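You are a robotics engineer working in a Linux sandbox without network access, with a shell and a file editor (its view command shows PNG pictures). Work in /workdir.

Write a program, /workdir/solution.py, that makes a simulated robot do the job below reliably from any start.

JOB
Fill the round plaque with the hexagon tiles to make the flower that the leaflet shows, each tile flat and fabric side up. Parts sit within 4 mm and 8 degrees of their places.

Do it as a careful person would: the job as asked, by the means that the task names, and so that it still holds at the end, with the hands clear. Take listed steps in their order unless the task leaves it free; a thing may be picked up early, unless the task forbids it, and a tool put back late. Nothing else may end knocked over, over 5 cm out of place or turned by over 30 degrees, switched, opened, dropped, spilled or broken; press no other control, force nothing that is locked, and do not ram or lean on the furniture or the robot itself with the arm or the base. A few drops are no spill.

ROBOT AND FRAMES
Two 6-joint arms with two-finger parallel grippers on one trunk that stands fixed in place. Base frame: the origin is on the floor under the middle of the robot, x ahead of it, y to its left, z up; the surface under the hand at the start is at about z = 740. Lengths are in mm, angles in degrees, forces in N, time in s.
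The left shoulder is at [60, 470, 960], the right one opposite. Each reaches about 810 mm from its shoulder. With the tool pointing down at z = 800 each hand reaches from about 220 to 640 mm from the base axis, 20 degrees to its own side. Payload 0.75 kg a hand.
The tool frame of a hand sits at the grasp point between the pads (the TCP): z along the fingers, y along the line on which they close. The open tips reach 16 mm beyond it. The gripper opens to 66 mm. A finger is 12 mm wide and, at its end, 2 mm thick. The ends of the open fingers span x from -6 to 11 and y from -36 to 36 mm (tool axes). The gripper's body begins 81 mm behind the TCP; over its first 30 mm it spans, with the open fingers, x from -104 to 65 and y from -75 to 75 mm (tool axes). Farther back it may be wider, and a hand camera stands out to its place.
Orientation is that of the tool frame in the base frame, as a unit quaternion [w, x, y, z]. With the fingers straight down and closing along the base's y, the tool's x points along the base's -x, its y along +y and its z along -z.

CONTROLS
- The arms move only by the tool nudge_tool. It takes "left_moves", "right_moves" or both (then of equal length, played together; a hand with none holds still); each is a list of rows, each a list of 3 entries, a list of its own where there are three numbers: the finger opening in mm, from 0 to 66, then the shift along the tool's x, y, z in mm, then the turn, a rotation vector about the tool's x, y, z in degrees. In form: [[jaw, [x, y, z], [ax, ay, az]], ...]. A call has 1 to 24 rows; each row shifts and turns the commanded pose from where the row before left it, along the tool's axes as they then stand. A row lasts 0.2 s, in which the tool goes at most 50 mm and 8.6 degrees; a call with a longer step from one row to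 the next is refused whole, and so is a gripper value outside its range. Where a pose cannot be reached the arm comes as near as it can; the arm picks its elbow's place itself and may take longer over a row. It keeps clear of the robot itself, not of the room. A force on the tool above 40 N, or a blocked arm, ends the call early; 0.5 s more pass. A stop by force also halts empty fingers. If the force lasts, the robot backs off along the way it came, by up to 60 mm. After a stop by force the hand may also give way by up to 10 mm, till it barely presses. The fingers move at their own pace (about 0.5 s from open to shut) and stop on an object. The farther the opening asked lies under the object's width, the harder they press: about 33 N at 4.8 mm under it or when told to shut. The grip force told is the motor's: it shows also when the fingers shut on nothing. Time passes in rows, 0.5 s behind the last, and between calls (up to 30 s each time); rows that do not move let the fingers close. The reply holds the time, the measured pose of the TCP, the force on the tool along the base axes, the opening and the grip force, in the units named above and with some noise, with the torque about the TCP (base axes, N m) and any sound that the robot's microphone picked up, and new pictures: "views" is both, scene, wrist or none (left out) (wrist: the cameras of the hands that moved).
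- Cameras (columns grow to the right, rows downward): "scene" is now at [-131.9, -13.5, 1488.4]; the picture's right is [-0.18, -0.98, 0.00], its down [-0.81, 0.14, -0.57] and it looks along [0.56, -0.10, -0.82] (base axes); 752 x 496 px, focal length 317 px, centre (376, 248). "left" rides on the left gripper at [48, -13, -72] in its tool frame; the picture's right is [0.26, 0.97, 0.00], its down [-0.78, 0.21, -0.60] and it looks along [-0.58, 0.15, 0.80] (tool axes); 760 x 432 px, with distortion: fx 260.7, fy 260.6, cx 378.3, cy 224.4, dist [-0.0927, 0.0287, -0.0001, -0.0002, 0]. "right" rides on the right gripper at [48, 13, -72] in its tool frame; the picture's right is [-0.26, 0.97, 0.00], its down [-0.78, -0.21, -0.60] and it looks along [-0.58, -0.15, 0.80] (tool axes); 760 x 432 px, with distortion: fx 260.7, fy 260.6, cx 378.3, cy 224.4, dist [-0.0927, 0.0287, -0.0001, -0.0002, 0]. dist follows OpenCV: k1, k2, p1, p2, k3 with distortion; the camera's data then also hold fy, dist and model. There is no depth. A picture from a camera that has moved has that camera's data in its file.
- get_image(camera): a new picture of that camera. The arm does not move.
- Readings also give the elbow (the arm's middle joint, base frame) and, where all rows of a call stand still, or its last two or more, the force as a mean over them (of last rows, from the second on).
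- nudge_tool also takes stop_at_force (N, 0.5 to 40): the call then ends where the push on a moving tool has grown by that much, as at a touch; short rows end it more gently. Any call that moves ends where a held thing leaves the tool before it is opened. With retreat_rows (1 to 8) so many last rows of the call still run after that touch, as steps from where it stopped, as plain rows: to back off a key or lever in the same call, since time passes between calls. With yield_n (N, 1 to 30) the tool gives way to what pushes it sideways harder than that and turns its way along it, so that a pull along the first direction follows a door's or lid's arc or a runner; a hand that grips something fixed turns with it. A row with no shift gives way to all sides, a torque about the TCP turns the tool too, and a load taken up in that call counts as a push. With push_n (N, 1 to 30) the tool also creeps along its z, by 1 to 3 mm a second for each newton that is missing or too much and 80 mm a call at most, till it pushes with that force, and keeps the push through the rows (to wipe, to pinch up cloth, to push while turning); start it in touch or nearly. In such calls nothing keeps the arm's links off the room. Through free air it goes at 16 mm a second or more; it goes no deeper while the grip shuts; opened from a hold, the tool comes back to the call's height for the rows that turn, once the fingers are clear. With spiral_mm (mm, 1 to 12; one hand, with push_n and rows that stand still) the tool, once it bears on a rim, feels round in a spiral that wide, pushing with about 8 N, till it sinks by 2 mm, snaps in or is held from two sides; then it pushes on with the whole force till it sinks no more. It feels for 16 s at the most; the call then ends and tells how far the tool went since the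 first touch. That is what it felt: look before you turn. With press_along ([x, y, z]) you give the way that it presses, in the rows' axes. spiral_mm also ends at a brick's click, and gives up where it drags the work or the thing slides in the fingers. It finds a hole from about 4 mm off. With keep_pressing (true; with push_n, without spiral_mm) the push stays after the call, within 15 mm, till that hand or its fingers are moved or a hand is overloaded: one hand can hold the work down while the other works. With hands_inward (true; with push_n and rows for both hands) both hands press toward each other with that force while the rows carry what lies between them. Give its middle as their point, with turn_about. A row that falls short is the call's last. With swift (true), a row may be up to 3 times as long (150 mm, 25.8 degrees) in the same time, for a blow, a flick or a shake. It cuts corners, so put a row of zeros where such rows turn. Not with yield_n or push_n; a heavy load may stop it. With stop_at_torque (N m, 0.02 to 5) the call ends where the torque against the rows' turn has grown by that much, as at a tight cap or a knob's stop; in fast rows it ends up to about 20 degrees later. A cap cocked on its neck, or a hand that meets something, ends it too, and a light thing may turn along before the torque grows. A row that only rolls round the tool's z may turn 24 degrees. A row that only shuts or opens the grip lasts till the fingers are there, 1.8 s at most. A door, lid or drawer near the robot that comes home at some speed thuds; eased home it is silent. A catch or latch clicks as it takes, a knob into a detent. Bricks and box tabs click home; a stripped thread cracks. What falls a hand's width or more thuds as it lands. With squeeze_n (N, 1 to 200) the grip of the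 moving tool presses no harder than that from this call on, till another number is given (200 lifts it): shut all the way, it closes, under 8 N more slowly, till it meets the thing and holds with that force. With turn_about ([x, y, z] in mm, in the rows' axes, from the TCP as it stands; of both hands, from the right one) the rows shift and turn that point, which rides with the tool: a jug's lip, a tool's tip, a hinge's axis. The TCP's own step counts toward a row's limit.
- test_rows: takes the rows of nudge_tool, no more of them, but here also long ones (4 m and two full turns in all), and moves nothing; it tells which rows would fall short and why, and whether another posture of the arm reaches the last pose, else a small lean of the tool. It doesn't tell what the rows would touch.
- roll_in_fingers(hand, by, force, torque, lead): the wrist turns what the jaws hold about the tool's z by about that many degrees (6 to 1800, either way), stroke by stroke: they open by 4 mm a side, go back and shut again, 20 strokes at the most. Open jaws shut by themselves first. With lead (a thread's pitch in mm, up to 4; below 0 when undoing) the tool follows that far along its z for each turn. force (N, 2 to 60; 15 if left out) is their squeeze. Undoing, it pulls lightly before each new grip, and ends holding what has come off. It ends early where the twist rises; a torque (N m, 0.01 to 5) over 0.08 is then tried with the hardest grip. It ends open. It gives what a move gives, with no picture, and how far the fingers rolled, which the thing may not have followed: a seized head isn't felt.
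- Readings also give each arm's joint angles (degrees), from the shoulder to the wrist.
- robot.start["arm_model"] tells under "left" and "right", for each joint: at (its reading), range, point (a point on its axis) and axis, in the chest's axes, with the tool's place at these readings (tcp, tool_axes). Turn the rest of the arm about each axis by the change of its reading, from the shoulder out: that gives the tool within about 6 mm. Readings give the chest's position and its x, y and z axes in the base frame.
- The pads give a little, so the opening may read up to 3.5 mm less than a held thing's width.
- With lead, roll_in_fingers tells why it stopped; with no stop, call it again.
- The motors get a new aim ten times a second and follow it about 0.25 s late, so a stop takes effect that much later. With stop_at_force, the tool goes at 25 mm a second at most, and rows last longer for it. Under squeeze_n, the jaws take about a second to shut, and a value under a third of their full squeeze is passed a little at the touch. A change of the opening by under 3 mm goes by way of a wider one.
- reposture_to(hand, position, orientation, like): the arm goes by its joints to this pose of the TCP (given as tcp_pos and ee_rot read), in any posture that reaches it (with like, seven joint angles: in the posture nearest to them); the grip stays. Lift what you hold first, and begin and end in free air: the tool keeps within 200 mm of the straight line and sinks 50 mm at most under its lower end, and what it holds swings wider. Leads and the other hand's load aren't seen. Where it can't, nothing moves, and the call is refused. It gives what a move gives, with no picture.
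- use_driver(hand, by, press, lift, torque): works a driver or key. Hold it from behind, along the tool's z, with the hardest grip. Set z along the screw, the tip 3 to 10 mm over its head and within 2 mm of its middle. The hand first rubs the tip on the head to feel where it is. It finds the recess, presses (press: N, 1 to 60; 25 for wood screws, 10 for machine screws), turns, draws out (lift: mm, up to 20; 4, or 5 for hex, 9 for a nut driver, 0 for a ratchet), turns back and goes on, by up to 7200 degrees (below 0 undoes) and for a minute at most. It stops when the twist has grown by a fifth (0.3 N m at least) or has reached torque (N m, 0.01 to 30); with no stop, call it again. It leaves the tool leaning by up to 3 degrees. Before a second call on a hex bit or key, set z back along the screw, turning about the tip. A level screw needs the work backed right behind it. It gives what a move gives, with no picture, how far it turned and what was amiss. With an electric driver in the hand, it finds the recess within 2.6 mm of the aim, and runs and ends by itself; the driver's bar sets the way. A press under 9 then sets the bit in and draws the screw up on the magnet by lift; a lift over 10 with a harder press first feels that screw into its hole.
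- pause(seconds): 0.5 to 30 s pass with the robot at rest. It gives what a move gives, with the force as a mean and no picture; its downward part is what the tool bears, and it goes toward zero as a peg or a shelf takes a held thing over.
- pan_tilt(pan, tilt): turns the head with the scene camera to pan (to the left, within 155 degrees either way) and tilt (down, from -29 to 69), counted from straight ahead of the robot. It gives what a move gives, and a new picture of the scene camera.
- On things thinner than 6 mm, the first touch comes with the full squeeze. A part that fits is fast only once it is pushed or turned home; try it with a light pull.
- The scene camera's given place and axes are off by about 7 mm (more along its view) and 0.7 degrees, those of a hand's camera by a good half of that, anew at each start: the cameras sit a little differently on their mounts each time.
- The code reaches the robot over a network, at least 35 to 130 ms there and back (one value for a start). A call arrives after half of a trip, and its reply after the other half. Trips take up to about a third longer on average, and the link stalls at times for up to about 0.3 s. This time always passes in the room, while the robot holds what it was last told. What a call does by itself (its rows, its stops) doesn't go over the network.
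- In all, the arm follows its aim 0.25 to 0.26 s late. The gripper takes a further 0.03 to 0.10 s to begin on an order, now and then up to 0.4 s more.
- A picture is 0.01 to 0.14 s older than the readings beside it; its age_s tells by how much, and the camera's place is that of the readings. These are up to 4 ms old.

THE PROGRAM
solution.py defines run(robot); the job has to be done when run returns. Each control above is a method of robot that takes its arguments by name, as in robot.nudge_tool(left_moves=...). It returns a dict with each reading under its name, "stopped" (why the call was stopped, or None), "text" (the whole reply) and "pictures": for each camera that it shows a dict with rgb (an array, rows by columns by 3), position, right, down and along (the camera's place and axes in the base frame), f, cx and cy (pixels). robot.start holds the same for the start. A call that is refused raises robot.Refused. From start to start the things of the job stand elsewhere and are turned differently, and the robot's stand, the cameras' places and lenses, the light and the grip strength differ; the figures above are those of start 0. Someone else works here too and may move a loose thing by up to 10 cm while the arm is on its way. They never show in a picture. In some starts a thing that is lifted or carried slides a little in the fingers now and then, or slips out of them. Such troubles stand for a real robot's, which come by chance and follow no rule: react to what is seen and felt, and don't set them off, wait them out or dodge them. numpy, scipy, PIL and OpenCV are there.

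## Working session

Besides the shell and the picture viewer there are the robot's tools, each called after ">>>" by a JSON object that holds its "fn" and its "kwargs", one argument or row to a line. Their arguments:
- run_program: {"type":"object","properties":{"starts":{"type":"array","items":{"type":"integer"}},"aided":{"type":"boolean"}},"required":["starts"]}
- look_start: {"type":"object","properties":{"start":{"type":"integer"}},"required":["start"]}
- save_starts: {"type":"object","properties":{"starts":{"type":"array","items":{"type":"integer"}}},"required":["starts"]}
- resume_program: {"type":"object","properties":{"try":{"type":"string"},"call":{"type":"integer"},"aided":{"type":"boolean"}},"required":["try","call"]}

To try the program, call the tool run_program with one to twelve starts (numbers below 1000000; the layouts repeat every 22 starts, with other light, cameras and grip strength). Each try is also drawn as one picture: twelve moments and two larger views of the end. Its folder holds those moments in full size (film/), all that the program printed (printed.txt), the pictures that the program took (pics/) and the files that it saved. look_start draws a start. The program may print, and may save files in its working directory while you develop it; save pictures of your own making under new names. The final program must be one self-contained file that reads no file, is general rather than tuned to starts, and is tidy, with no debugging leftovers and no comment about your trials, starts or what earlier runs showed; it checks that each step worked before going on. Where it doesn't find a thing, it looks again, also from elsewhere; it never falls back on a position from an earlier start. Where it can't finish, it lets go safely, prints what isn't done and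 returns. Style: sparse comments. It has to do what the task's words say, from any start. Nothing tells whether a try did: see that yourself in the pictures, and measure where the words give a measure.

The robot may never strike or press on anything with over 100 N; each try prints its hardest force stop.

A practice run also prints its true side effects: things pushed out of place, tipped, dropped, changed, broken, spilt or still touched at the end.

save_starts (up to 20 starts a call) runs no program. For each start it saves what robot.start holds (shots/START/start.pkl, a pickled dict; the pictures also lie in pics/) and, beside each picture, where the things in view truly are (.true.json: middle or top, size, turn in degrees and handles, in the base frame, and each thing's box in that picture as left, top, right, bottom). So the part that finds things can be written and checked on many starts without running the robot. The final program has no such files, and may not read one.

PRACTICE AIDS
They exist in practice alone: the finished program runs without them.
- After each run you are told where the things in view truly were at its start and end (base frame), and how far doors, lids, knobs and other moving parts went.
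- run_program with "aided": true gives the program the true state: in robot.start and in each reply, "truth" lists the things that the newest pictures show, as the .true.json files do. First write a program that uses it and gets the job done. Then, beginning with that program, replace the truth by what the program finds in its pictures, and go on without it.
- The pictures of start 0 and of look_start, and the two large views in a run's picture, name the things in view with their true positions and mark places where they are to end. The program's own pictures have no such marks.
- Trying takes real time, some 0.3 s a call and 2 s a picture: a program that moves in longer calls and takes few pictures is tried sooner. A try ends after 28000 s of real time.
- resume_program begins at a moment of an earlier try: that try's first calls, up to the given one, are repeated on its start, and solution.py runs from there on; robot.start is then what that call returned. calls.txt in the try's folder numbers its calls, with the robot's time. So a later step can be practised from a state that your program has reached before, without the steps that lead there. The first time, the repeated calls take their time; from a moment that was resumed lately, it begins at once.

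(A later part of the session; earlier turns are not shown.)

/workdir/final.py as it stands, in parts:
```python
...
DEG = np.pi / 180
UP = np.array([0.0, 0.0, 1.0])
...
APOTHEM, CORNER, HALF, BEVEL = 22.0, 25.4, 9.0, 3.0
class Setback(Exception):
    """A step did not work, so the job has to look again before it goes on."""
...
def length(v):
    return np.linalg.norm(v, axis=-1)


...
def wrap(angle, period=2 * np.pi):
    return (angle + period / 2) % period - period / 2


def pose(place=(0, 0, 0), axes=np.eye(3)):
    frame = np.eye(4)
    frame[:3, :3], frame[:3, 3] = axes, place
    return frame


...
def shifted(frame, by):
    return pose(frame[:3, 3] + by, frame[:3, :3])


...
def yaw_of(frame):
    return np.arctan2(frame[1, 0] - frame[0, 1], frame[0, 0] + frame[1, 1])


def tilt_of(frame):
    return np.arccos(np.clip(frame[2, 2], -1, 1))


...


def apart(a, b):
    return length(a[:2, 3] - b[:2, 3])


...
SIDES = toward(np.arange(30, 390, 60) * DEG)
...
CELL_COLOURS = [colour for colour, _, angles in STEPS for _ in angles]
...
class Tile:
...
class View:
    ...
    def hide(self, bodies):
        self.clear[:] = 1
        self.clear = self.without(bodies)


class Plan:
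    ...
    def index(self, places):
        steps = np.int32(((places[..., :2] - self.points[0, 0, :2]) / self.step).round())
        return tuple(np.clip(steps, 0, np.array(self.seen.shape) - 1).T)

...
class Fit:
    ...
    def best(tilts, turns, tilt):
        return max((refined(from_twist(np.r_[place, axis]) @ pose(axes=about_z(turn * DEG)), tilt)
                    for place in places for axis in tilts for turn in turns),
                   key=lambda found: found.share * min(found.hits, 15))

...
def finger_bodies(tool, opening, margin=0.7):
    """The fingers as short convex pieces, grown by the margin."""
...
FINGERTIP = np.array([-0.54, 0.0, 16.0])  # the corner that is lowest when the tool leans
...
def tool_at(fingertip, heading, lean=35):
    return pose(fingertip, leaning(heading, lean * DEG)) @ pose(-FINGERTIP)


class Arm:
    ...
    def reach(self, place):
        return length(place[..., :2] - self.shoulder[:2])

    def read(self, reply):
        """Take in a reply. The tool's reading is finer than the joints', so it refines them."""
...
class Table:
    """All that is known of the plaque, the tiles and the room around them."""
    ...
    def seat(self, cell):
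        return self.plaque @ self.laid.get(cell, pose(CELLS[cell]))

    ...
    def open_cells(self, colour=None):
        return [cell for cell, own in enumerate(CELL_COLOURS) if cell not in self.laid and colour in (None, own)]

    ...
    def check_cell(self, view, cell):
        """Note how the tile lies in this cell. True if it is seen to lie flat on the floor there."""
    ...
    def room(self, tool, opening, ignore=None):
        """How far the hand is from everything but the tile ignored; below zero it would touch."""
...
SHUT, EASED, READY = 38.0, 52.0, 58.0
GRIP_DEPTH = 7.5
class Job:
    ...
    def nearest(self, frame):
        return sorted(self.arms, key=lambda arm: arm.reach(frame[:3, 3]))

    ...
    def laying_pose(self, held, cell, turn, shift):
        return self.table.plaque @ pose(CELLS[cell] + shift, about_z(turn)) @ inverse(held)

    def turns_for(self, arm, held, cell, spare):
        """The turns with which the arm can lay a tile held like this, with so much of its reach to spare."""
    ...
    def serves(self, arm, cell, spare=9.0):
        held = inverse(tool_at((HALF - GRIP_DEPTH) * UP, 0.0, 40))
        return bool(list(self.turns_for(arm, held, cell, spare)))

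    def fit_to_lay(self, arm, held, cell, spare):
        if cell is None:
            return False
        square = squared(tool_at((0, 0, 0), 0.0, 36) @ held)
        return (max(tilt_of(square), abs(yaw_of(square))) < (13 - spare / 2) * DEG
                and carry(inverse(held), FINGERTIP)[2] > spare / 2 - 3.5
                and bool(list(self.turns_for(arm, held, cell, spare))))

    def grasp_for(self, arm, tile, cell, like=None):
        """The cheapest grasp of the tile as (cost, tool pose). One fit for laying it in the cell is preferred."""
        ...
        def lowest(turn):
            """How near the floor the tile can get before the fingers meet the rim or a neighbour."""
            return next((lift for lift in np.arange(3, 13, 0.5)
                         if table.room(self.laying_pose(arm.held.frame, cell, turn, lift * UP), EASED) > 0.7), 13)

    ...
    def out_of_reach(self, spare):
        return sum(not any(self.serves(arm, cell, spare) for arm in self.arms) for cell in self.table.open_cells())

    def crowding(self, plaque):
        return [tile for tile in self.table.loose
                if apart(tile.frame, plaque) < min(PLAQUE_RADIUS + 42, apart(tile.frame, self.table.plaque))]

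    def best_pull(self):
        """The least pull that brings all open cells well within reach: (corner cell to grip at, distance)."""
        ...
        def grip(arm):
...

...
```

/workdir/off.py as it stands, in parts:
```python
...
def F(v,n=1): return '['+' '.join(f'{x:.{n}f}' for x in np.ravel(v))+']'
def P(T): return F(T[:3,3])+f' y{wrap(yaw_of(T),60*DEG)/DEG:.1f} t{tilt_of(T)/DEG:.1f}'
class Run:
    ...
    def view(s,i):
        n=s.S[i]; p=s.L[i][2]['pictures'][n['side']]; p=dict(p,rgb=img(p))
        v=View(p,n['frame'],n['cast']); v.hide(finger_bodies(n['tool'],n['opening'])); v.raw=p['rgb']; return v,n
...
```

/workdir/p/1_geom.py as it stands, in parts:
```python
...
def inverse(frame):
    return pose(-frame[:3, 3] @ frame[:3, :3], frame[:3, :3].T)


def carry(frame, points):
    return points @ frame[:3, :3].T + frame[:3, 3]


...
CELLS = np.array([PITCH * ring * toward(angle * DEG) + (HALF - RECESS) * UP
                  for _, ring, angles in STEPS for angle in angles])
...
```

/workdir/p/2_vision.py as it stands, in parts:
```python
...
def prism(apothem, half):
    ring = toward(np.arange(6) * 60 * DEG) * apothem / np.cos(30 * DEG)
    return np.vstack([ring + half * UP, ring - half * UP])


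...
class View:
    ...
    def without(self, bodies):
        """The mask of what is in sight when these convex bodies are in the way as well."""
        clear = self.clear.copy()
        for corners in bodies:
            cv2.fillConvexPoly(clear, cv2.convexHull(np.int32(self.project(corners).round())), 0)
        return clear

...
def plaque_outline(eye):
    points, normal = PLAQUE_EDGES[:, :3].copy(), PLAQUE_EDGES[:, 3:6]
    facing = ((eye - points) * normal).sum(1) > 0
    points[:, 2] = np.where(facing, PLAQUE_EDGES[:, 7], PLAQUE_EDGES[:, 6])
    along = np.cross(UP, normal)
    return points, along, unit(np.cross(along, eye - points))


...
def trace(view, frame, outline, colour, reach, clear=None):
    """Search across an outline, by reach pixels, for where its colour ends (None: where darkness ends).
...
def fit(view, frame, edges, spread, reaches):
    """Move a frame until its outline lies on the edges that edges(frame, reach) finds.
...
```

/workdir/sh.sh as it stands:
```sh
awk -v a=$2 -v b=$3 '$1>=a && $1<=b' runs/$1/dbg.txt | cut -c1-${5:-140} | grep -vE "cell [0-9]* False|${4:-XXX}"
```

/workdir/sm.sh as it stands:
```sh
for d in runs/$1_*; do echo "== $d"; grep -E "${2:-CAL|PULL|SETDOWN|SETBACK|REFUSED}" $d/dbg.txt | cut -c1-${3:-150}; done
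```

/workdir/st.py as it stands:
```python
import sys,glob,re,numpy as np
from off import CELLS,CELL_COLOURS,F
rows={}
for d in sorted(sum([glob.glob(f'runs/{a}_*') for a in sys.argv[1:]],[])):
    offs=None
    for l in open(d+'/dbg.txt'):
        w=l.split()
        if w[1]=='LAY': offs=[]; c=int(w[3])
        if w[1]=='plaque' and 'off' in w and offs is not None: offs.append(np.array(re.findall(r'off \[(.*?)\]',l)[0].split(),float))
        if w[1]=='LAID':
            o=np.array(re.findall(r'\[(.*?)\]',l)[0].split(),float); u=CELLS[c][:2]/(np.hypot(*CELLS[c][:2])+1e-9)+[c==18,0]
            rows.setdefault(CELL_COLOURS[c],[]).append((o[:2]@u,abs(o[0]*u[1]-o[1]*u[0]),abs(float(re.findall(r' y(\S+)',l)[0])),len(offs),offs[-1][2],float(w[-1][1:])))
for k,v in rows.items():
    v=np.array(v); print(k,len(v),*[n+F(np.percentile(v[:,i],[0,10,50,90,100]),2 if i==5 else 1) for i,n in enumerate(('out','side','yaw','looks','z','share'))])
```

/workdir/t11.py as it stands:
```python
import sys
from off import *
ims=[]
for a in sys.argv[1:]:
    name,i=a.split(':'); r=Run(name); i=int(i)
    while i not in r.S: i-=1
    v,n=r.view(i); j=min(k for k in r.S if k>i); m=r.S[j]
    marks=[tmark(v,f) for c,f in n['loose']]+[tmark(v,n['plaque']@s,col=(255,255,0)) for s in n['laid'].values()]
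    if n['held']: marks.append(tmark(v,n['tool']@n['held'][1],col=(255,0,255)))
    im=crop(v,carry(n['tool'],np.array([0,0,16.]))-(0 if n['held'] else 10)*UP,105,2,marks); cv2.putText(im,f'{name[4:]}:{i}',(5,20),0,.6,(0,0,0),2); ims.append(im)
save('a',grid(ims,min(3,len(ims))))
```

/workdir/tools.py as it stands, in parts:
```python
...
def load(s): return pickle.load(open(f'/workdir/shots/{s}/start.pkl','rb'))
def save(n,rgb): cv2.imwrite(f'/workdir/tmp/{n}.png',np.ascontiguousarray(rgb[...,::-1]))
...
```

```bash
            if way[0] > -0.5 or (corner in table.laid and BEYOND[corner][corner - 3] in table.laid):
                continue
            for distance in range(6, 130, 3):
                table.plaque = goal = shifted(plaque, distance * way)
                short = self.out_of_reach(15.0)
                table.plaque = plaque
                options.append((1000 * short + distance + 10 * len(self.crowding(goal)), corner, distance))
                if not short:
                    break
        if not options:
            raise Setback("a cell is out of reach")
        return min(options)[1:]

    def bring_near(self):
        """Slide the plaque nearer by its rim."""
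        table = self.table
        corner, distance = self.best_pull()
        way = table.plaque[:3, :3] @ SIDES[corner] * [1, 1, 0]
        track = [shifted(table.plaque, part * distance * way) for part in (0.5, 1)]
        for tile in self.crowding(track[-1]):
            arm = self.nearest(tile.frame)[0]
            self.pick(arm, tile, None)
            self.set_down(arm, arm, keep_off=track)
        width = PLAQUE_RADIUS - 2 * PITCH + (APOTHEM if corner in table.laid else -WALL)
        opening = min(width + 18, OPEN)

        def grip(arm):
            return table.plaque @ tool_at((PLAQUE_RADIUS - width / 2) * SIDES[corner] - 6 * UP,
                                          (30 + 60 * corner - 90 * arm.inward) * DEG)

        arms = [arm for arm in self.nearest(shifted(table.plaque, PLAQUE_RADIUS * way))
                if all(arm.solve(shifted(grip(arm), by), 5) is not None for by in (0, 50 * UP, (distance + 20) * way))]
        if not arms:
            raise Setback("the plaque is out of reach")
        arm = max(arms, key=lambda arm: min(table.room(grip(arm), opening), 1))
        self.use(arm)
        arm.jaw = opening
        arm.travel(shifted(grip(arm), 50 * UP))
        expected = table.plaque
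        table.find_plaque(arm.look())
        if apart(table.plaque, expected) > 15:
            raise Setback("the plaque is not where it was")
        arm.move(shifted(grip(arm), 30 * UP), shifted(grip(arm), 2 * UP), stride=8)
        arm.settle(grip(arm), 1.5, 0.8)
        arm.set_jaw(width - 8)
        start, before, lead = arm.tool, table.plaque, 0.0
        for _ in range(3):
            rest = distance - (arm.tool[:3, 3] - start[:3, 3]) @ way
            if rest > 1.5:
                lead = min(lead + rest, distance + 20)
                arm.move(shifted(start, lead * way), stride=4)
        self.release(arm, opening)
        self.track_plaque(arm, before, distance * way)

    def track_plaque(self, arm, before, shift):
        self.table.plaque = shifted(before, shift)
        self.table.find_plaque(self.hover(arm, self.table.plaque[:3, 3], 850))
        self.pulled += (self.table.plaque[:3, 3] - before[:3, 3]) * [1, 1, 0]

    def put_back(self):
        """Push the plaque back toward where it stood, if it was pulled far."""
        for _ in range(5):
            if length(self.pulled) < 32:
                return
            before, distance = self.table.plaque, min(length(self.pulled), 45)
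            way = -unit(self.pulled @ before[:3, :3] * [1, 1, 0])
            self.track_plaque(self.shove(-PLAQUE_RADIUS * way, way, distance, 13.0), before, -distance * unit(self.pulled))
        raise Setback("the plaque does not go back")

    # ------------------------------------------------------------ the course of the work

    def lay_next(self):
        table = self.table
        for cell in table.jutting():
            self.snug(cell)
        if self.out_of_reach(5.0 if table.laid else 9.0):
            self.bring_near()
        if table.open_cells():
            self.deliver(*self.next_task(CELL_COLOURS[table.open_cells()[0]]))

    def let_go(self):
        for arm in self.arms:
            if not arm.parked and arm.command is not None:
                arm.set_jaw(arm.jaw)
                if arm.held and arm.opening > SHUT + 2:
                    self.set_down(arm, arm)
                else:
                    self.release(arm, min(arm.jaw + 16, OPEN))

    def persist(self, step):
        """Do a step. After a setback let go, look at everything afresh and try it again."""
        for self.setbacks in range(10):
            try:
                if self.setbacks and self.table.plaque is not None:
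                    self.let_go()
                    self.table.survey(self.scene())
                    self.inspect()
                return step()
            except Setback as setback:
                print(f"Looking again: {setback}.")
        raise Setback("too many setbacks in a row")

    def work(self):
        self.persist(self.calibrate)
        for _ in range(2 * len(CELLS)):
            self.persist(self.lay_next)
            if not self.table.open_cells():
                self.persist(self.inspect)
            if not self.table.open_cells():
                break
        self.persist(self.put_back)


def run(robot):
    job = Job(robot)
    try:
        job.work()
    except Setback as setback:
        print(f"Giving up: {setback}.")
        job.let_go()
    job.use(None)
    if job.table.open_cells():
        print("Not done:", ", ".join(CELL_COLOURS[cell] for cell in job.table.open_cells()))
E
echo 'cat p/[1-5]_*.py > final.py
cat final.py p/dev.py $1 > solution.py' > mk.sh
sed -i "s|^exec(open.*|import glob as _g; exec(''.join(open(f).read() for f in sorted(_g.glob('/workdir/p/[1-5]_*.py'))))|" off.py
python - <<'E'
s=open('/workdir/p/dev.py').read()
s=s.replace("lambda r,v,t,h:dbg('   locate',","lambda r,v,t,h,w=None:dbg('   locate' if w is None else '   LOC2',")
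s=s.replace("_hook(Table,'check_cell',None,lambda r,s,v,c:dbg('   cell',c,r,P(pose(-CELLS[c])@inverse(s.plaque)@_FIT[0].frame),_q()))",
"""def _cc(r,s,v,c):
    f=_FITS[0]
    if f.hits>8: dbg('   cell',c,bool(r),P(pose(-CELLS[c])@inverse(s.plaque)@f.frame),f'h{f.hits:.0f} s{f.share:.2f} d{length(v.eye-f.frame[:3,3]):.0f}')
_FITS=[]
_hook(None,'fit',None,lambda r,*a,**k:_FITS.append(r))
_hook(Table,'check_cell',lambda *a:_FITS.clear(),_cc)""")
s=s.replace("lambda r,s,a,t:dbg('  follow',P(t.frame),_q())","lambda r,s,t,f:dbg('  follow',P(t.frame),f'h{f.hits:.0f} s{f.share:.2f}')")
s=s.replace("lambda r,s,a:dbg('  held'","lambda r,s,a,*b:dbg('  held'")
s=s.replace("_hook(Job,'pull_needed'","_hook(Job,'best_pull'")
s=s.replace("for _n in ('inspect','recover'): _hook(Job,_n,lambda *a,n=_n:dbg(n.upper()))","for _n in ('inspect','let_go','snug','put_back'): _hook(Job,_n,lambda s,*a,n=_n:dbg(n.upper(),*a),lambda r,s,*a,n=_n:dbg(n.upper(),'done',s.table.open_cells(),F(s.pulled)))\n_hook(None,'least_squares',None,lambda r,*a,**k:dbg('CALRES',abs(r.fun).max(),len(r.fun)//6-2))")
open('/workdir/p/dev.py','w').write(s)
s=open('/workdir/p/1_geom.py').read()
s=s.replace('''def apart(a, b):''','''def squared(frame):
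    """The frame of a six-sided thing, turned by whole sides to the least yaw."""
    return frame @ pose(axes=about_z(wrap(yaw_of(frame), 60 * DEG) - yaw_of(frame)))


def apart(a, b):''')
open('/workdir/p/1_geom.py','w').write(s)
s=open('/workdir/p/4_table.py').read()
s=s.replace('''            heights = [MAT_Z + 6] * (apart(spot.frame, self.plaque) > PLAQUE_RADIUS)
            heights += [RIM_Z + 2, RIM_Z + 16] * (apart(spot.frame, self.plaque) < PLAQUE_RADIUS + 30)
            found = locate(view, spot, heights)
''','''            raised = apart(spot.frame, self.plaque) < PLAQUE_RADIUS + 30
            found = locate(view, spot, (MAT_Z + 6, RIM_Z + 2, RIM_Z + 16) if raised else (MAT_Z + 6,))
''')
open('/workdir/p/4_table.py','w').write(s)
E
sh mk.sh && python -c "import solution" && (python -m pyflakes final.py 2>&1 | head)
```

```text
python3.13: No module named pyflakes
```

>>> {"fn": "run_program", "kwargs": {
  "starts": [1,3,4]
}}

```text
start 1: the program ran to its end; ended at 910 s after 587 calls; force stops 0; side effects: none; picture: runs/014_start1/film.png
truly, at the start (base frame, mm): hexagon tile middle [715.0, 278.0, 760.0], turned 172.0 degrees; hexagon tile middle [660.0, -139.0, 760.0], turned -41.0 degrees; hexagon tile middle [411.0, 248.0, 749.0], turned -128.0 degrees; hexagon tile middle [678.0, -231.0, 760.0], turned 157.0 degrees; hexagon tile middle [490.0, -279.0, 760.0], turned 11.0 degrees; hexagon tile middle [737.0, -352.0, 760.0], turned -164.0 degrees; hexagon tile middle [736.0, 411.0, 760.0], turned 176.0 degrees; hexagon tile middle [654.0, 284.0, 760.0], turned 178.0 degrees; hexagon tile middle [637.0, 370.0, 760.0], turned 87.0 degrees; hexagon tile middle [416.0, -118.0, 749.0], turned -61.0 degrees; hexagon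 tile middle [627.0, -339.0, 760.0], turned 61.0 degrees; hexagon tile middle [562.0, 335.0, 760.0], turned -59.0 degrees; hexagon tile middle [412.0, 370.0, 749.0], turned 75.0 degrees; hexagon tile middle [499.0, 494.0, 756.0], turned 35.0 degrees; hexagon tile middle [607.0, 497.0, 755.0], turned 154.0 degrees; hexagon tile middle [510.0, -357.0, 760.0], turned 65.0 degrees
truly, at the end (base frame, mm): hexagon tile middle [663.0, 11.0, 776.0], turned 154.0 degrees; hexagon tile middle [581.0, 138.0, 776.0], turned 34.0 degrees; hexagon tile middle [659.0, 98.0, 776.0], turned -86.0 degrees; hexagon tile middle [512.0, 1.0, 776.0], turned 154.0 degrees; hexagon tile middle [591.0, -39.0, 776.0], turned 34.0 degrees; hexagon tile middle [506.0, 89.0, 776.0], turned -86.0 degrees; hexagon tile middle [543.0, 114.0, 776.0], turned 94.0 degrees; hexagon tile middle [620.0, 118.0, 776.0], turned 154.0 degrees; hexagon tile middle [661.0, 55.0, 776.0], turned 94.0 degrees; hexagon tile middle [627.0, -14.0, 776.0], turned -86.0 degrees; hexagon tile middle [552.0, -19.0, 776.0], turned 34.0 degrees; hexagon tile middle [509.0, 45.0, 776.0], turned -26.0 degrees; hexagon tile middle [588.0, 6.0, 776.0], turned 94.0 degrees; hexagon tile middle [622.0, 75.0, 776.0], turned -26.0 degrees; hexagon tile middle [546.0, 70.0, 776.0], turned 94.0 degrees; hexagon tile middle [549.0, 26.0, 776.0], turned 34.0 degrees

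start 3: the program ran to its end; ended at 962 s after 631 calls; force stops 0; side effects: none; picture: runs/014_start3/film.png
truly, at the start (base frame, mm): hexagon tile middle [453.0, 215.0, 760.0], turned -119.0 degrees; hexagon tile middle [610.0, -239.0, 760.0], turned -41.0 degrees; hexagon tile middle [367.0, 223.0, 749.0], turned -8.0 degrees; hexagon tile middle [741.0, -380.0, 759.0], turned 46.0 degrees; hexagon tile middle [371.0, -374.0, 749.0], turned -144.0 degrees; hexagon tile middle [509.0, -446.0, 760.0], turned 77.0 degrees; hexagon tile middle [608.0, 176.0, 760.0], turned 25.0 degrees; hexagon tile middle [758.0, 302.0, 755.0], turned -91.0 degrees; hexagon tile middle [677.0, 384.0, 759.0], turned -71.0 degrees; hexagon tile middle [430.0, -303.0, 760.0], turned -89.0 degrees; hexagon tile middle [455.0, -232.0, 760.0], turned -140.0 degrees; hexagon tile middle [608.0, 319.0, 760.0], turned -175.0 degrees; hexagon tile middle [410.0, 390.0, 757.0], turned -73.0 degrees; hexagon tile middle [409.0, 314.0, 760.0], turned -163.0 degrees; hexagon tile middle [551.0, 393.0, 756.0], turned 158.0 degrees; hexagon tile middle [634.0, -434.0, 760.0], turned -54.0 degrees
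truly, at the end (base frame, mm): hexagon tile middle [461.0, -5.0, 776.0], turned -91.0 degrees; hexagon tile middle [536.0, -140.0, 776.0], turned -31.0 degrees; hexagon tile middle [538.0, 37.0, 776.0], turned 29.0 degrees; hexagon tile middle [613.0, -97.0, 776.0], turned 89.0 degrees; hexagon tile middle [460.0, -94.0, 776.0], turned -151.0 degrees; hexagon tile middle [613.0, -9.0, 776.0], turned 89.0 degrees; hexagon tile middle [461.0, -50.0, 776.0], turned 29.0 degrees; hexagon tile middle [575.0, -118.0, 776.0], turned 149.0 degrees; hexagon tile middle [575.0, 14.0, 776.0], turned -151.0 degrees; hexagon tile middle [498.0, -117.0, 776.0], turned -31.0 degrees; hexagon tile middle [613.0, -53.0, 776.0], turned -151.0 degrees; hexagon tile middle [500.0, 16.0, 776.0], turned -151.0 degrees; hexagon tile middle [499.0, -28.0, 776.0], turned -91.0 degrees; hexagon tile middle [575.0, -30.0, 776.0], turned -151.0 degrees; hexagon tile middle [537.0, -96.0, 776.0], turned 89.0 degrees; hexagon tile middle [575.0, -74.0, 776.0], turned -31.0 degrees
Looking again: the blue tile is out of reach.

start 4: the program ran to its end; ended at 1170 s after 787 calls; force stops 0; side effects: none; picture: runs/014_start4/film.png
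truly, at the start (base frame, mm): hexagon tile middle [685.0, 275.0, 760.0], turned 111.0 degrees; hexagon tile middle [572.0, -439.0, 760.0], turned 121.0 degrees; hexagon tile middle [534.0, 131.0, 760.0], turned -22.0 degrees; hexagon tile middle [475.0, -280.0, 760.0], turned -1.0 degrees; hexagon tile middle [410.0, -265.0, 760.0], turned 14.0 degrees; hexagon tile middle [655.0, -497.0, 755.0], turned -8.0 degrees; hexagon tile middle [455.0, 205.0, 760.0], turned -150.0 degrees; hexagon tile middle [472.0, 398.0, 755.0], turned -160.0 degrees; hexagon tile middle [605.0, 367.0, 760.0], turned 12.0 degrees; hexagon tile middle [368.0, -346.0, 749.0], turned -50.0 degrees; hexagon tile middle [445.0, -391.0, 760.0], turned 166.0 degrees; hexagon tile middle [372.0, 82.0, 749.0], turned -78.0 degrees; hexagon tile middle [532.0, 310.0, 760.0], turned -74.0 degrees; hexagon tile middle [368.0, 176.0, 749.0], turned 168.0 degrees; hexagon tile middle [386.0, 364.0, 755.0], turned 13.0 degrees; hexagon tile middle [646.0, -421.0, 760.0], turned 16.0 degrees
truly, at the end (base frame, mm): hexagon tile middle [540.0, 37.0, 776.0], turned 88.0 degrees; hexagon tile middle [459.0, -94.0, 776.0], turned 148.0 degrees; hexagon tile middle [463.0, -5.0, 776.0], turned -32.0 degrees; hexagon tile middle [614.0, -11.0, 776.0], turned -32.0 degrees; hexagon tile middle [535.0, -141.0, 776.0], turned -32.0 degrees; hexagon tile middle [612.0, -99.0, 776.0], turned 28.0 degrees; hexagon tile middle [501.0, 16.0, 776.0], turned -152.0 degrees; hexagon tile middle [461.0, -50.0, 776.0], turned 148.0 degrees; hexagon tile middle [577.0, 13.0, 776.0], turned -32.0 degrees; hexagon tile middle [613.0, -55.0, 776.0], turned -32.0 degrees; hexagon tile middle [497.0, -117.0, 776.0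], turned -92.0 degrees; hexagon tile middle [574.0, -120.0, 776.0], turned -92.0 degrees; hexagon tile middle [576.0, -32.0, 776.0], turned -92.0 degrees; hexagon tile middle [536.0, -97.0, 776.0], turned 148.0 degrees; hexagon tile middle [500.0, -28.0, 776.0], turned 28.0 degrees; hexagon tile middle [498.0, -73.0, 776.0], turned 88.0 degrees
Looking again: no good grip on the red tile.
Looking again: the red tile is not where it was.
Looking again: no good grip on the red tile.
Looking again: the tile cannot be laid as it sits in the fingers.
```

```bash
cd /workdir && python st.py 014; sh sm.sh 014 "CALRES|PULL|SETBACK|SNUG [0-9]|PUT_BACK d|SETDOWN" 110; grep -m1 -A16 "LAY" runs/014_start1/dbg.txt | grep -v held | cut -c1-125
```

```text
green 18 out[-1.2 -0.4 0.1 0.2 0.3] side[0.0 0.1 0.4 0.9 1.1] yaw[0.0 0.1 0.2 0.5 0.8] looks[3.0 3.0 3.0 3.0 5.0] z[0.7 1.0 2.6 3.8 4.2] share[0.73 0.80 0.83 0.88 0.91]
blue 18 out[-1.2 -0.8 -0.2 0.3 0.5] side[0.0 0.0 0.3 0.9 1.2] yaw[0.0 0.0 0.3 0.7 0.7] looks[3.0 3.0 3.0 3.0 3.0] z[0.3 0.5 2.0 7.6 7.8] share[0.80 0.81 0.87 0.92 0.94]
red 9 out[-3.3 -1.6 -0.3 1.0 1.1] side[0.0 0.1 0.4 1.1 1.3] yaw[0.1 0.1 0.3 1.1 1.7] looks[3.0 3.0 3.0 3.0 3.0] z[5.9 7.2 8.1 9.7 11.1] share[0.62 0.64 0.77 0.80 0.81]
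pink 9 out[-3.1 -2.3 0.2 0.9 1.1] side[0.0 0.0 0.4 0.8 1.0] yaw[0.0 0.1 0.3 1.1 1.3] looks[3.0 3.0 3.0 3.0 3.0] z[5.8 6.2 8.1 8.8 8.8] share[0.70 0.76 0.80 0.87 0.89]
yellow 3 out[-1.8 -1.8 -1.6 0.3 0.8] side[0.1 0.3 0.9 1.4 1.5] yaw[0.1 0.2 0.6 0.6 0.6] looks[3.0 3.0 3.0 3.0 3.0] z[7.2 7.7 9.8 10.1 10.2] share[0.81 0.81 0.82 0.92 0.95]
== runs/014_start1
20 CALRES 1.81 7
22 PULL (2, 84)
153 SETDOWN right [384.0 -36.0 762.0] y28.1 t0.0
197 SETDOWN right [384.0 -36.0 762.0] y27.7 t0.0
399 SNUG 12
495 SETDOWN right [384.0 -36.0 762.0] y28.3 t0.0
537 SETDOWN right [384.0 -36.0 762.0] y28.1 t0.0
586 PUT_BACK done [] [-5.4 -0.4 0.0]
== runs/014_start3
20 CALRES 3.59 8
22 PULL (3, 42)
39 SETDOWN right [516.0 -288.0 762.0] y-3.4 t0.0
55 SETDOWN right [336.0 -24.0 762.0] y-26.7 t0.0
195 SETDOWN right [648.0 -336.0 762.0] y-12.6 t0.0
326 SETDOWN left [516.0 300.0 762.0] y4.7 t0.0
352 SETBACK pick the blue tile is out of reach 28 0.55
381 SETDOWN left [336.0 72.0 762.0] y-16.2 t0.0
425 SETDOWN left [504.0 300.0 762.0] y4.4 t0.0
489 SETDOWN left [336.0 72.0 762.0] y-15.2 t0.0
583 SNUG 16
630 PUT_BACK done [] [-4.6 -3.2 0.0]
== runs/014_start4
21 CALRES 1.66 8
23 PULL (3, 45)
39 SETDOWN right [324.0 -84.0 762.0] y-29.4 t0.0
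329 SETDOWN right [552.0 -252.0 762.0] y11.3 t0.0
395 SETDOWN left [324.0 240.0 762.0] y-15.9 t0.0
411 SETDOWN left [324.0 240.0 762.0] y-16.4 t0.0
428 SETDOWN left [324.0 240.0 762.0] y-16.0 t0.0
444 SETDOWN left [324.0 240.0 762.0] y-16.0 t0.0
444 SETBACK deliver no good grip on the red tile 22 0.57
460 SETBACK follow the red tile is not where it was 2 0.05
489 SETDOWN left [324.0 72.0 762.0] y-16.5 t0.0
507 SETDOWN right [324.0 72.0 762.0] y-20.8 t0.0
524 SETDOWN right [324.0 60.0 762.0] y-21.6 t0.0
540 SETDOWN right [324.0 60.0 762.0] y-21.2 t0.0
540 SETBACK deliver no good grip on the red tile 26 0.77
594 SETBACK lay the tile cannot be laid as it sits in the fingers 144 0.78
601 SETDOWN left [528.0 120.0 762.0] y-9.6 t0.0
652 SNUG 17
678 SETDOWN right [564.0 -420.0 762.0] y10.8 t0.0
719 SETDOWN right [648.0 -336.0 762.0] y-12.8 t0.0
786 PUT_BACK done [] [-5.0 -1.8 0.0]
44 LAY left 0 green
45      l move 87.2 [594.2 140.7 822.5] err [-1.3 -2.0 -1.9] F [-7.5, 3.6, 1.2] 42.6
46   plaque [516.7 95.2 775.1] y0.7 t0.1 h158 s0.87 off [-1.3 -2.1 38.4] y-0.2 t0.4
47      l move 89.8 [592.5 139.4 794.4] err [0.1 -0.4 0.8] F [1.5, -0.2, 1.2] 42.6
48   plaque [516.6 95.3 775.4] y0.6 t0.2 h141 s0.88 off [-1.9 -1.4 12.6] y0.2 t1.0
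49      l step 91.5 [592.4 139.3 792.8] err [-0.6 0.9 -0.8] F [-7.6, 2.2, 1.7] 42.6
50      l step 92.4 [592.4 139.3 792.8] err [0.5 -1.0 0.6] F [-1.1, 1.1, -0.7] 42.6
51      l step 93.2 [592.4 139.3 792.8] err [-1.3 -0.2 -1.0] F [6.4, -3.4, -3.2] 42.6
52      l step 94.0 [592.4 139.3 792.8] err [-0.1 1.2 -0.8] F [1.8, -1.2, -3.1] 42.6
53      l step 94.9 [592.4 139.3 792.8] err [1.4 0.0 0.8] F [-3.2, 1.7, -1.1] 42.6
54      l step 95.7 [592.4 139.3 792.8] err [-0.0 -0.1 -0.6] F [-3.1, 1.0, 1.5] 42.6
55      l move 97.1 [592.4 139.2 785.3] err [-1.4 -0.1 -1.6] F [1.1, -1.1, 1.5] 42.6
56   plaque [516.6 95.1 775.4] y0.7 t0.2 h130 s0.82 off [-3.7 -1.4 1.1] y-0.4 t0.4
57      l move 99.6 [595.7 141.3 785.2] err [-0.5 -0.8 -0.4] F [-6.9, 4.5, 1.5] 42.6
```

```bash
cd /workdir && sh sh.sh 014_start3 620 631 "cell" 125; cat > t12.py <<'E'
import sys
from off import *
r=Run(sys.argv[1])
for i in sorted(r.S)[-int(sys.argv[2]):]:
    v,n=r.view(i); T=Table(); T.laid=dict(n['laid'])
    def edges(frame,reach):
        return trace(v,frame,plaque_outline(carry(inverse(frame),v.eye)),'rim',reach,v.without(carry(frame@s,prism(24,9)) for s in T.laid.values()))
    f=fit(v,n['plaque'],edges,(8,8,3,.5,.5,4),(12,6,3,2)); T.plaque=f.frame
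    print(i,n['by'][-2:],P(f.frame),round(f.hits),round(f.share,2),*[f'{c}'+F(T.laid[c][:2,3]-CELLS[c][:2]) for c in range(19) if T.check_cell(v,c)])
save('a',cv2.resize(v.raw,None,fx=1.5,fy=1.5))
E
python t12.py 014_start3 4
```

```text
620      r move 942.3 [394.7 -163.6 802.2] err [-0.5 3.9 0.4] F [0.8, 0.2, 1.7] 65.6
621   plaque [509.6 -80.6 775.2] y-0.9 t0.5 h76 s0.80
623      r move 946.4 [394.5 -163.7 763.6] err [2.3 2.4 1.6] F [-2.6, -0.8, 2.4] 0.0
624      r step 947.2 [394.6 -163.7 761.6] err [1.4 0.7 1.0] F [0.0, 0.9, 1.1] 0.0
625      r step 948.0 [394.6 -163.7 761.6] err [1.3 0.5 0.3] F [0.4, 0.6, 0.9] 0.0
626      r move 952.0 [434.0 -135.5 761.8] err [-5.0 -1.0 -4.2] F [-8.2, -7.2, 4.1] 0.0
627      r move 953.8 [430.5 -137.7 801.8] err [-0.3 2.7 0.9] F [0.8, 1.7, -2.6] 0.0
629      r move 957.2 [532.9 -65.5 850.0] err [1.3 -1.8 -0.5] F [-5.3, -3.9, 0.4] 65.6
630   plaque [539.6 -58.9 774.4] y-1.5 t1.0 h208 s0.63
630 PUT_BACK done [] [-4.6 -3.2 0.0]
631      r move 962.2 [431.0 -636.8 976.6] err [1.0 -3.4 3.3] F [2.9, -3.1, -0.7] 65.6
614 ['inspect', 'hover'] [509.3 -81.0 774.7] y-1.0 t0.4 75 0.98 0[-0.0 0.2] 1[0.2 0.2] 2[-0.0 -0.0] 3[0.3 -0.2] 4[0.5 -0.0] 6[0.4 0.1] 7[0.0 0.1] 8[-0.3 0.4] 10[0.3 -0.8] 14[-0.3 -0.4] 15[1.0 0.7] 16[0.8 0.4] 18[1.1 1.2]
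618 ['inspect', 'hover'] [509.9 -80.6 774.7] y-0.8 t0.3 67 0.98 1[0.1 -0.2] 2[-0.5 -0.6] 3[-0.3 -0.4] 6[0.4 -0.3] 8[-0.7 0.1] 10[-0.5 -0.8] 13[-0.4 0.9] 15[0.9 0.9] 16[0.4 0.3] 17[-0.2 -0.7] 18[0.6 1.2]
621 ['put_back', 'shove'] [509.8 -80.7 775.0] y-0.7 t0.3 29 0.69 3[-0.6 -0.4] 10[-0.4 -0.7]
630 ['track_plaque', 'hover'] [540.9 -57.6 774.7] y-0.8 t0.5 90 0.97 0[-3.1 -4.3] 1[-0.2 -2.4] 2[0.6 0.0] 4[-1.9 -0.1] 6[-3.5 -3.4] 7[-1.9 -3.1] 8[0.0 -1.1] 10[-1.3 0.0] 12[-2.8 -3.0] 13[-0.4 -0.3] 16[-0.8 -1.0] 18[-2.2 -1.4]
```

View /workdir/tmp/a.png

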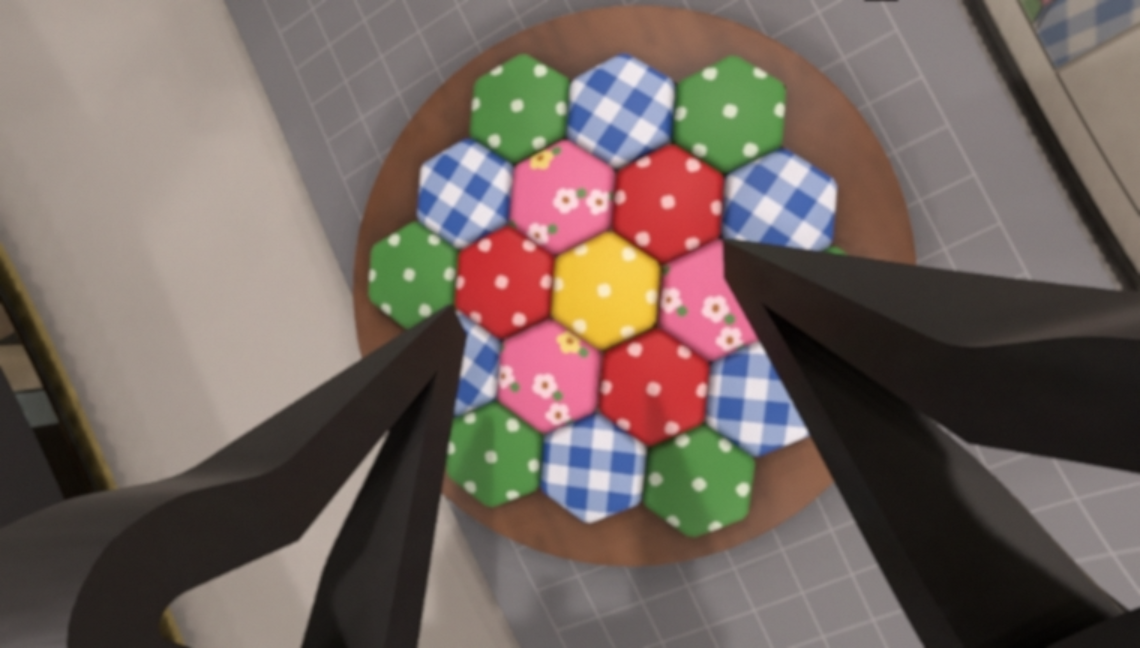

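```bash
cd /workdir && sh sh.sh 014_start4 379 412 "cell|move|plaque|step" 125; sh sh.sh 014_start4 455 460 "cell|move|plaque|step" 125; python t11.py 014_start4:386 014_start4:392 014_start4:398 014_start4:400 014_start4:408 014_start4:460; python - <<'E'
from tools import *
print([j['range'] for j in load(0)['arm_model']['left']['joints']] if 'joints' in load(0)['arm_model']['left'] else str(load(0)['arm_model']['left'])[:900])
E
```

```text
379 LAID 13 [0.7 0.7 -0.0] y-0.2 t0.0 h36 s0.75
379 PICK left red [369.1 173.8 748.5] y18.0 t0.0 14
381    locate red [369.4 174.0 747.9] y18.1 t0.0 h42 s0.81
383    LOC2 red [369.4 174.5 749.1] y18.1 t0.1 h41 s0.83
383   follow [369.4 174.5 749.1] y18.1 t0.1 h41 s0.83
385   follow [369.1 174.6 749.4] y17.9 t0.3 h41 s0.86
389   held [-0.1 -0.2 -0.7 0.1 0.6 0.1] h25 s0.77 42.8
391   held [-0.0 -0.2 -0.7 0.2 0.7 0.1] h20 s0.54 42.8
395 SETDOWN left [324.0 240.0 762.0] y-15.9 t0.0
395 PICK left red [324.0 240.0 762.0] y-15.9 t0.0 14
397    locate red [325.5 239.4 748.6] y-15.8 t0.0 h38 s0.80
399    LOC2 red [325.5 239.4 749.0] y-15.8 t0.1 h40 s0.81
399   follow [325.5 239.4 749.0] y-15.8 t0.1 h40 s0.81
401   follow [325.6 239.3 749.4] y-15.7 t0.3 h40 s0.84
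405   held [-0.2 -0.2 -0.8 0.1 0.9 -0.3] h22 s0.57 43.1
407   held [-0.2 -0.2 -0.8 0.2 1.1 -0.3] h22 s0.57 43.1
411 SETDOWN left [324.0 240.0 762.0] y-16.4 t0.0
411 PICK left red [324.0 240.0 762.0] y-16.4 t0.0 14
455    locate green [594.5 -122.9 759.3] y0.2 t28.2 h18 s0.89
455 INSPECT done [12, 14, 15, 16, 17, 18] [-37.1 -25.4 0.0]
455 PICK left red [321.0 234.0 762.0] y0.0 t0.0 14
458    locate red [324.4 240.1 748.8] y-15.7 t0.0 h39 s0.81
460    LOC2 red [320.6 242.8 750.6] y-16.4 t0.1 h5 s0.45
460 SETBACK follow the red tile is not where it was 2 0.05
460 LET_GO
{'at': [41.44, 10.53, 0.0, 79.77, 0.08, 90.63, 41.25], 'range': [[-175.0, 175.0], [-104.0, 70.0], [0.0, 0.0], [2.0, 178.0], [-175.0, 175.0], [-105.0, 126.0], [-175.0, 175.0]], 'point': [[60.0, 470.0, -48.1], [60.0, 470.0, 0.0], [60.0, 470.0, 0.0], [145.0, 395.0, 284.1], [294.9, 262.6, 283.0], [369.8, 196.4, 282.5], [368.5, 197.4, 177.8]], 'axis': [[0.0, 0.0, -1.0], [0.6619, 0.7496, 0.0], [0.0, 0.0, 0.0], [0.6619, 0.7496, 0.0], [-0.7496, 0.6619, 0.0052], [0.6619, 0.7496, -0.0015], [0.0131, -0.0096, 0.9999]], 'slides': [False, False, False, False, False, False, False], 'tcp': [367.3, 198.3, 82.8], 'tool_axes': [[-0.9999, 0.0025, 0.0124], [0.0026, 1.0, 0.0096], [-0.0123, 0.0096, -0.9999]]}
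```

View /workdir/tmp/a.png

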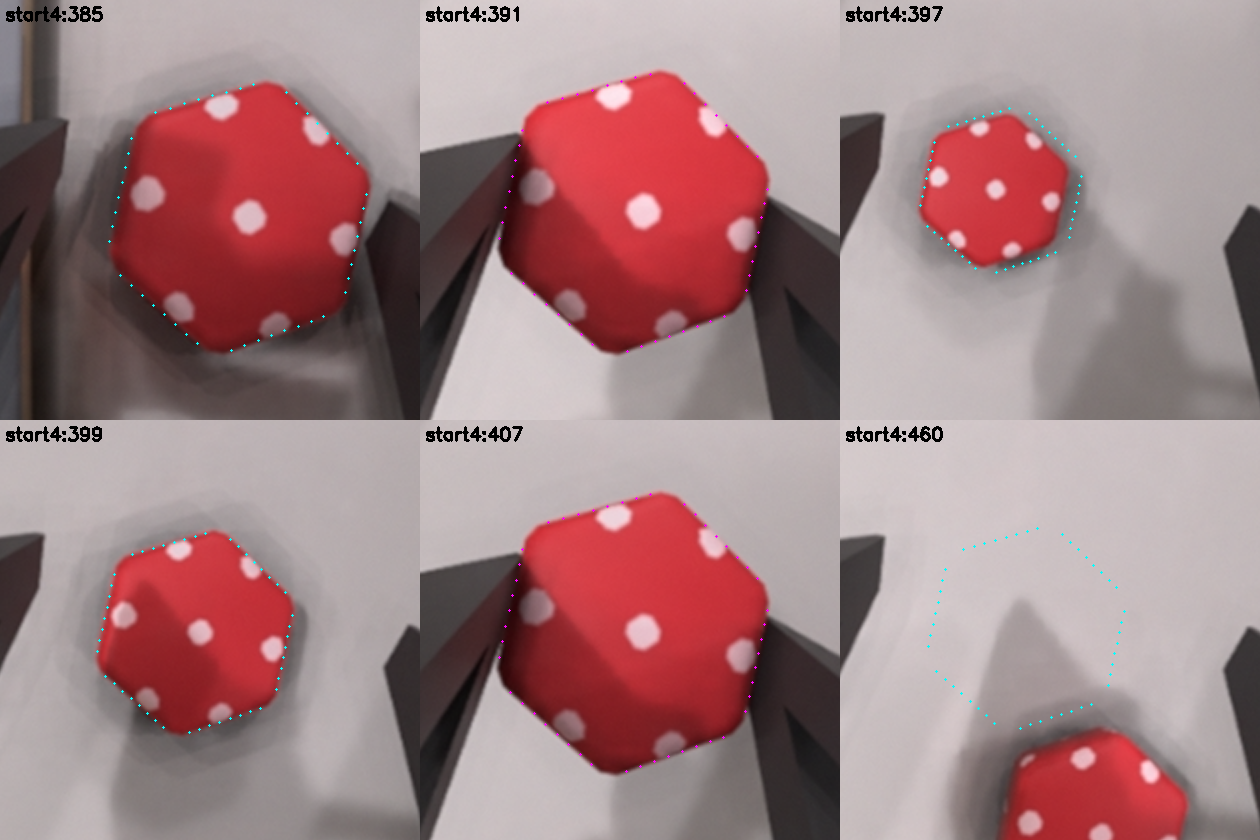

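```bash
cd /workdir && cat > ed.py <<'E'
class Ed:
    def __init__(s,f): s.f='/workdir/p/'+f; s.s=open(s.f).read()
    def r(s,a,b):
        assert s.s.count(a)==1,(s.s.count(a),a); s.s=s.s.replace(a,b); open(s.f,'w').write(s.s); return s
    def between(s,a,b,new):
        i=s.s.index(a); j=s.s.index(b,i) if b else len(s.s); s.s=s.s[:i]+new+s.s[j:]; open(s.f,'w').write(s.s); return s
E
python - <<'E'
from ed import *
e=Ed('3_arm.py')
e.between("    def solve(","        wrist = tool",'''    def posture(self, tool):
        """The joint readings that put the tool at this pose."""
''')
e.between("        joints = wrap(np.array([swing","    def bearing",'''        return wrap(np.array([swing, pitch, bend + kink, np.arctan2(hand[1, 2], hand[0, 2]), tilt_of(hand),
                              np.arctan2(hand[2, 1], -hand[2, 0])]) - self.offsets)

    def leeway(self, *tools):
        """How many degrees the joints stay from their limits at these poses; below zero if out of reach."""
        angles = np.array([self.posture(tool) for tool in tools]) * self.signs / DEG
        return min((angles - JOINT_RANGE[0]).min(), (JOINT_RANGE[1] - angles).min())

    def solve(self, tool):
        if self.leeway(tool) < -0.8:
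            raise Setback(f"the {self.side} arm cannot reach")
        return self.posture(tool)

''')
e.r("OPEN = 66.0\n","JOINT_RANGE = np.array([[-90, -60, 13.5, -40, 4, -40], [110, 69, 170, 174, 120, 174]])\nOPEN = 66.0\n")
e.r('''(k + 1) / count), -0.5)
                if joints is None:
                    raise Setback(f"the {self.side} arm cannot reach")
''','''(k + 1) / count))
''')
e.r('''self.solve(goal, -0.5)
        if joints is None:
            raise Setback(f"the {self.side} arm cannot reach")
''','''self.solve(goal)
''')
e.r("view.hide(finger_bodies(self.tool, self.opening))","view.hide(finger_bodies(self.tool, self.opening, 2.0 if self.held else 0.7))")

e=Ed('4_table.py')
e.between("            if found.share > 0.5 and found.hits > 20:","        self.loose = seen +",'''            if found.share > 0.5 and found.hits > (25 if raised else 18) and not self.is_laid(spot.colour, found):
                seen.append(Tile(spot.colour, found.frame))
''')
e.r('''    def notice(''','''    def is_laid(self, colour, found):
        """True if the tile found is one of those laid. One that has clearly left its cell no longer is."""
        for cell in list(self.laid):
            off = found.frame[:3, 3] - self.seat(cell)[:3, 3]
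            if CELL_COLOURS[cell] == colour and length(off[:2]) < 35 and off[2] < 8:
                if length(off[:2]) < 8 or found.share < 0.7 or found.hits < 32:
                    return True
                del self.laid[cell]
        return False

    def notice(''')
e.between("            for tile in self.loose:\n                off =","    def room(","\n")
e.r("            self.laid[cell] = inverse(self.plaque) @ flat.frame\n","""            self.laid[cell] = inverse(self.plaque) @ flat.frame
            self.loose = [tile for tile in self.loose if apart(tile.frame, flat.frame) > 20]
""")

e=Ed('5_job.py')
e.r("GRIP_DEPTH = 7.5\n","""GRIP_DEPTH = 7.5
MAX_PULL = 44.0
# Lean of the tool, how far behind the tile's middle it grips, and what that costs.
GRIPS = ((35, 0, 0), (40, 0, 0.5), (28, 0, 1.5), (40, 5, 2), (42, 9, 4), (46, 12, 9))
""")
e.r("if arm.solve(tool, 2) is not None]","if arm.leeway(tool) > 2]")
e.between("    def turns_for(","    def grasp_for(",'''    def turns_for(self, arm, held, cell):
        """The turns with which a tile held like this fits the cell, each with the arm's leeway."""
        upright = tool_at((0, 0, 0), 0.0, 36) @ held
        square = squared(upright)
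        if cell is None or max(tilt_of(square), abs(yaw_of(square))) > 11 * DEG or carry(inverse(held), FINGERTIP)[2] < -2:
            return {}
        turns = np.array([60, 120, 0]) * DEG * arm.inward + yaw_of(upright) - yaw_of(square)
        return {turn: arm.leeway(*(self.laying_pose(held, cell, turn, lift * UP) for lift in (3, 45))) for turn in turns}

    def laying_leeway(self, arm, cell, held=None):
        """The arm's leeway for laying a tile in the cell; if none is given, with the grip that reaches farthest."""
        if held is None:
            held = inverse(tool_at((-9, 0, HALF - GRIP_DEPTH), 0.0, 42))
        return max(self.turns_for(arm, held, cell).values(), default=-np.inf)

    def takers(self, cell):
        leeways = [self.laying_leeway(arm, cell) for arm in self.arms]
        return [arm for arm, leeway in zip(self.arms, leeways) if leeway >= min(5, max(leeways))]

''')
e.between("            for lean, back, extra in ((35","                if cost < best[0]",'''            for lean, back, extra in GRIPS:
                cost = least + extra
                tool = level @ tool_at((-back * (turn % 60 == 0), 0, HALF - depth), 0.0, lean)
                if cost > best[0] or arm.leeway(tool, shifted(tool, 70 * UP)) < 0:
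                    continue
                cost += 3 * max(2.5 - arm.leeway(tool), 0) + max(18 - arm.posture(tool)[4] / DEG, 0) / 3
                cost += 4 * max(3 - self.table.room(tool, READY, tile), 0)
                if turn % 60 == 0:
                    leeway = self.laying_leeway(arm, cell, inverse(tool) @ tile.frame)
                    cost += 1.5 * max(5 - leeway, 0) if leeway > 1.6 else 12
''')
e.r("least = {0: 0, 30: 14}.get(turn % 60, 20)","least = {0: 0, 30: 20}.get(turn % 60, 26)")
e.r("min((arm.reach(tile.frame[:3, 3]) for arm in self.arms if self.serves(arm, cell)), default=2000)","min(arm.reach(tile.frame[:3, 3]) for arm in self.takers(cell))")
e.r("if arm.solve(tool, 6) is not None and arm.solve(shifted(tool, 80 * UP), 6) is not None:","if arm.leeway(tool, shifted(tool, 80 * UP)) > 6:")
e.r("if not self.fit_to_lay(arm, arm.held.frame, cell, 0):","if self.laying_leeway(arm, cell, arm.held.frame) < 0:")
e.r('''        turn = min(self.turns_for(arm, arm.held.frame, cell, 4), key=lambda turn: not inner and lowest(turn) > 5)
''','''        turns = self.turns_for(arm, arm.held.frame, cell)
        turn = max(turns, key=lambda turn: min(turns[turn], 4) + (inner or lowest(turn) <= 5))
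''')
e.between("            taker = next((arm for spare","            arm = taker",'''            taker = min(self.takers(cell), key=nearest.index)
''')
e.r("if self.fit_to_lay(arm, arm.held.frame, cell, 4):","if self.laying_leeway(arm, cell, arm.held.frame) > 0.8:")
e.r("if all(arm.solve(table.plaque @ stop, 3) is not None for stop in path):","if arm.leeway(*(table.plaque @ stop for stop in path)) > 1:")
e.between("    def out_of_reach(","    def crowding",'''    def least_leeway(self):
        return min((max(self.laying_leeway(arm, cell) for arm in self.arms) for cell in self.table.open_cells()),
                   default=np.inf)

''')
e.between("            for distance in range(6, 130, 3):","        if not options",'''            for distance in range(6, 130, 2):
                table.plaque = goal = shifted(plaque, distance * way)
                leeway = self.least_leeway()
                table.plaque = plaque
                cost = distance + 10 * len(self.crowding(goal)) + 6 * max(9 - leeway, 0) + 1000 * (leeway < 2.5)
                options.append((cost + 200 * (length(self.pulled + distance * way) > MAX_PULL), corner, distance))
                if leeway > 9:
                    break
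''')
e.r("if all(arm.solve(shifted(grip(arm), by), 5) is not None for by in (0, 50 * UP, (distance + 20) * way))]","if arm.leeway(*(shifted(grip(arm), by) for by in (0, 50 * UP, (distance + 20) * way))) > 3]")
e.r("if length(self.pulled) < 32:","if length(self.pulled) < MAX_PULL + 3:")
e.r("if self.out_of_reach(5.0 if table.laid else 9.0):","if self.least_leeway() < (1.7 if self.pulled.any() or table.laid else 6):")
E
sh mk.sh; grep -n "solve(\|fit_to_lay\|serves" final.py; cat > t13.py <<'E'
from off import *
class R: start=load(0)
j=Job(R())
for x,y in ((592,52),(588,49),(543,0),(543,-55),(543,-105),(543,50)):
    j.table.plaque=pose((x,y,775)); l=j.least_leeway(); c,d=j.best_pull(); j.table.plaque=pose((x,y,775)+d*SIDES[c]); print(x,y,round(l,1),c,d,round(j.least_leeway(),1),[''.join(a.side[0] for a in j.takers(c)) for c in range(19)])
E
python t13.py
```

```text
373:            step = np.linalg.solve(weighted @ slopes + firmness, weighted @ miss + firmness @ to_twist(back @ frame))
511:    def solve(self, tool):
529:        self.joints = joints + np.linalg.solve(weighted @ slopes + np.eye(6) / (0.04 * DEG) ** 2, weighted @ miss)
602:                joints = self.solve(self.between(tool, stop, (k + 1) / count))
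624:        joints = self.solve(goal)
647:            self.repose(self.solve(goal))
592 52 -11.2 2 44 3.7 ['l', 'l', 'lr', 'lr', 'lr', 'l', 'l', 'l', 'l', 'lr', 'lr', 'lr', 'l', 'lr', 'lr', 'l', 'lr', 'l', 'l']
588 49 -11.2 2 44 4.3 ['l', 'l', 'lr', 'lr', 'lr', 'l', 'l', 'l', 'l', 'lr', 'lr', 'lr', 'l', 'lr', 'lr', 'l', 'lr', 'l', 'l']
543 0 1.1 2 24 8.8 ['l', 'l', 'lr', 'lr', 'lr', 'r', 'l', 'l', 'lr', 'lr', 'lr', 'lr', 'lr', 'lr', 'lr', 'lr', 'lr', 'lr', 'lr']
543 -55 3.3 3 18 8.7 ['r', 'lr', 'lr', 'lr', 'r', 'r', 'r', 'lr', 'lr', 'lr', 'r', 'r', 'lr', 'lr', 'r', 'lr', 'lr', 'r', 'lr']
543 -105 10.8 2 6 11.5 ['r', 'lr', 'lr', 'r', 'r', 'r', 'r', 'lr', 'lr', 'lr', 'r', 'r', 'r', 'lr', 'r', 'lr', 'r', 'r', 'r']
543 50 2.2 2 22 9.0 ['l', 'l', 'lr', 'lr', 'lr', 'l', 'l', 'l', 'l', 'lr', 'lr', 'lr', 'l', 'lr', 'lr', 'l', 'lr', 'lr', 'lr']
```

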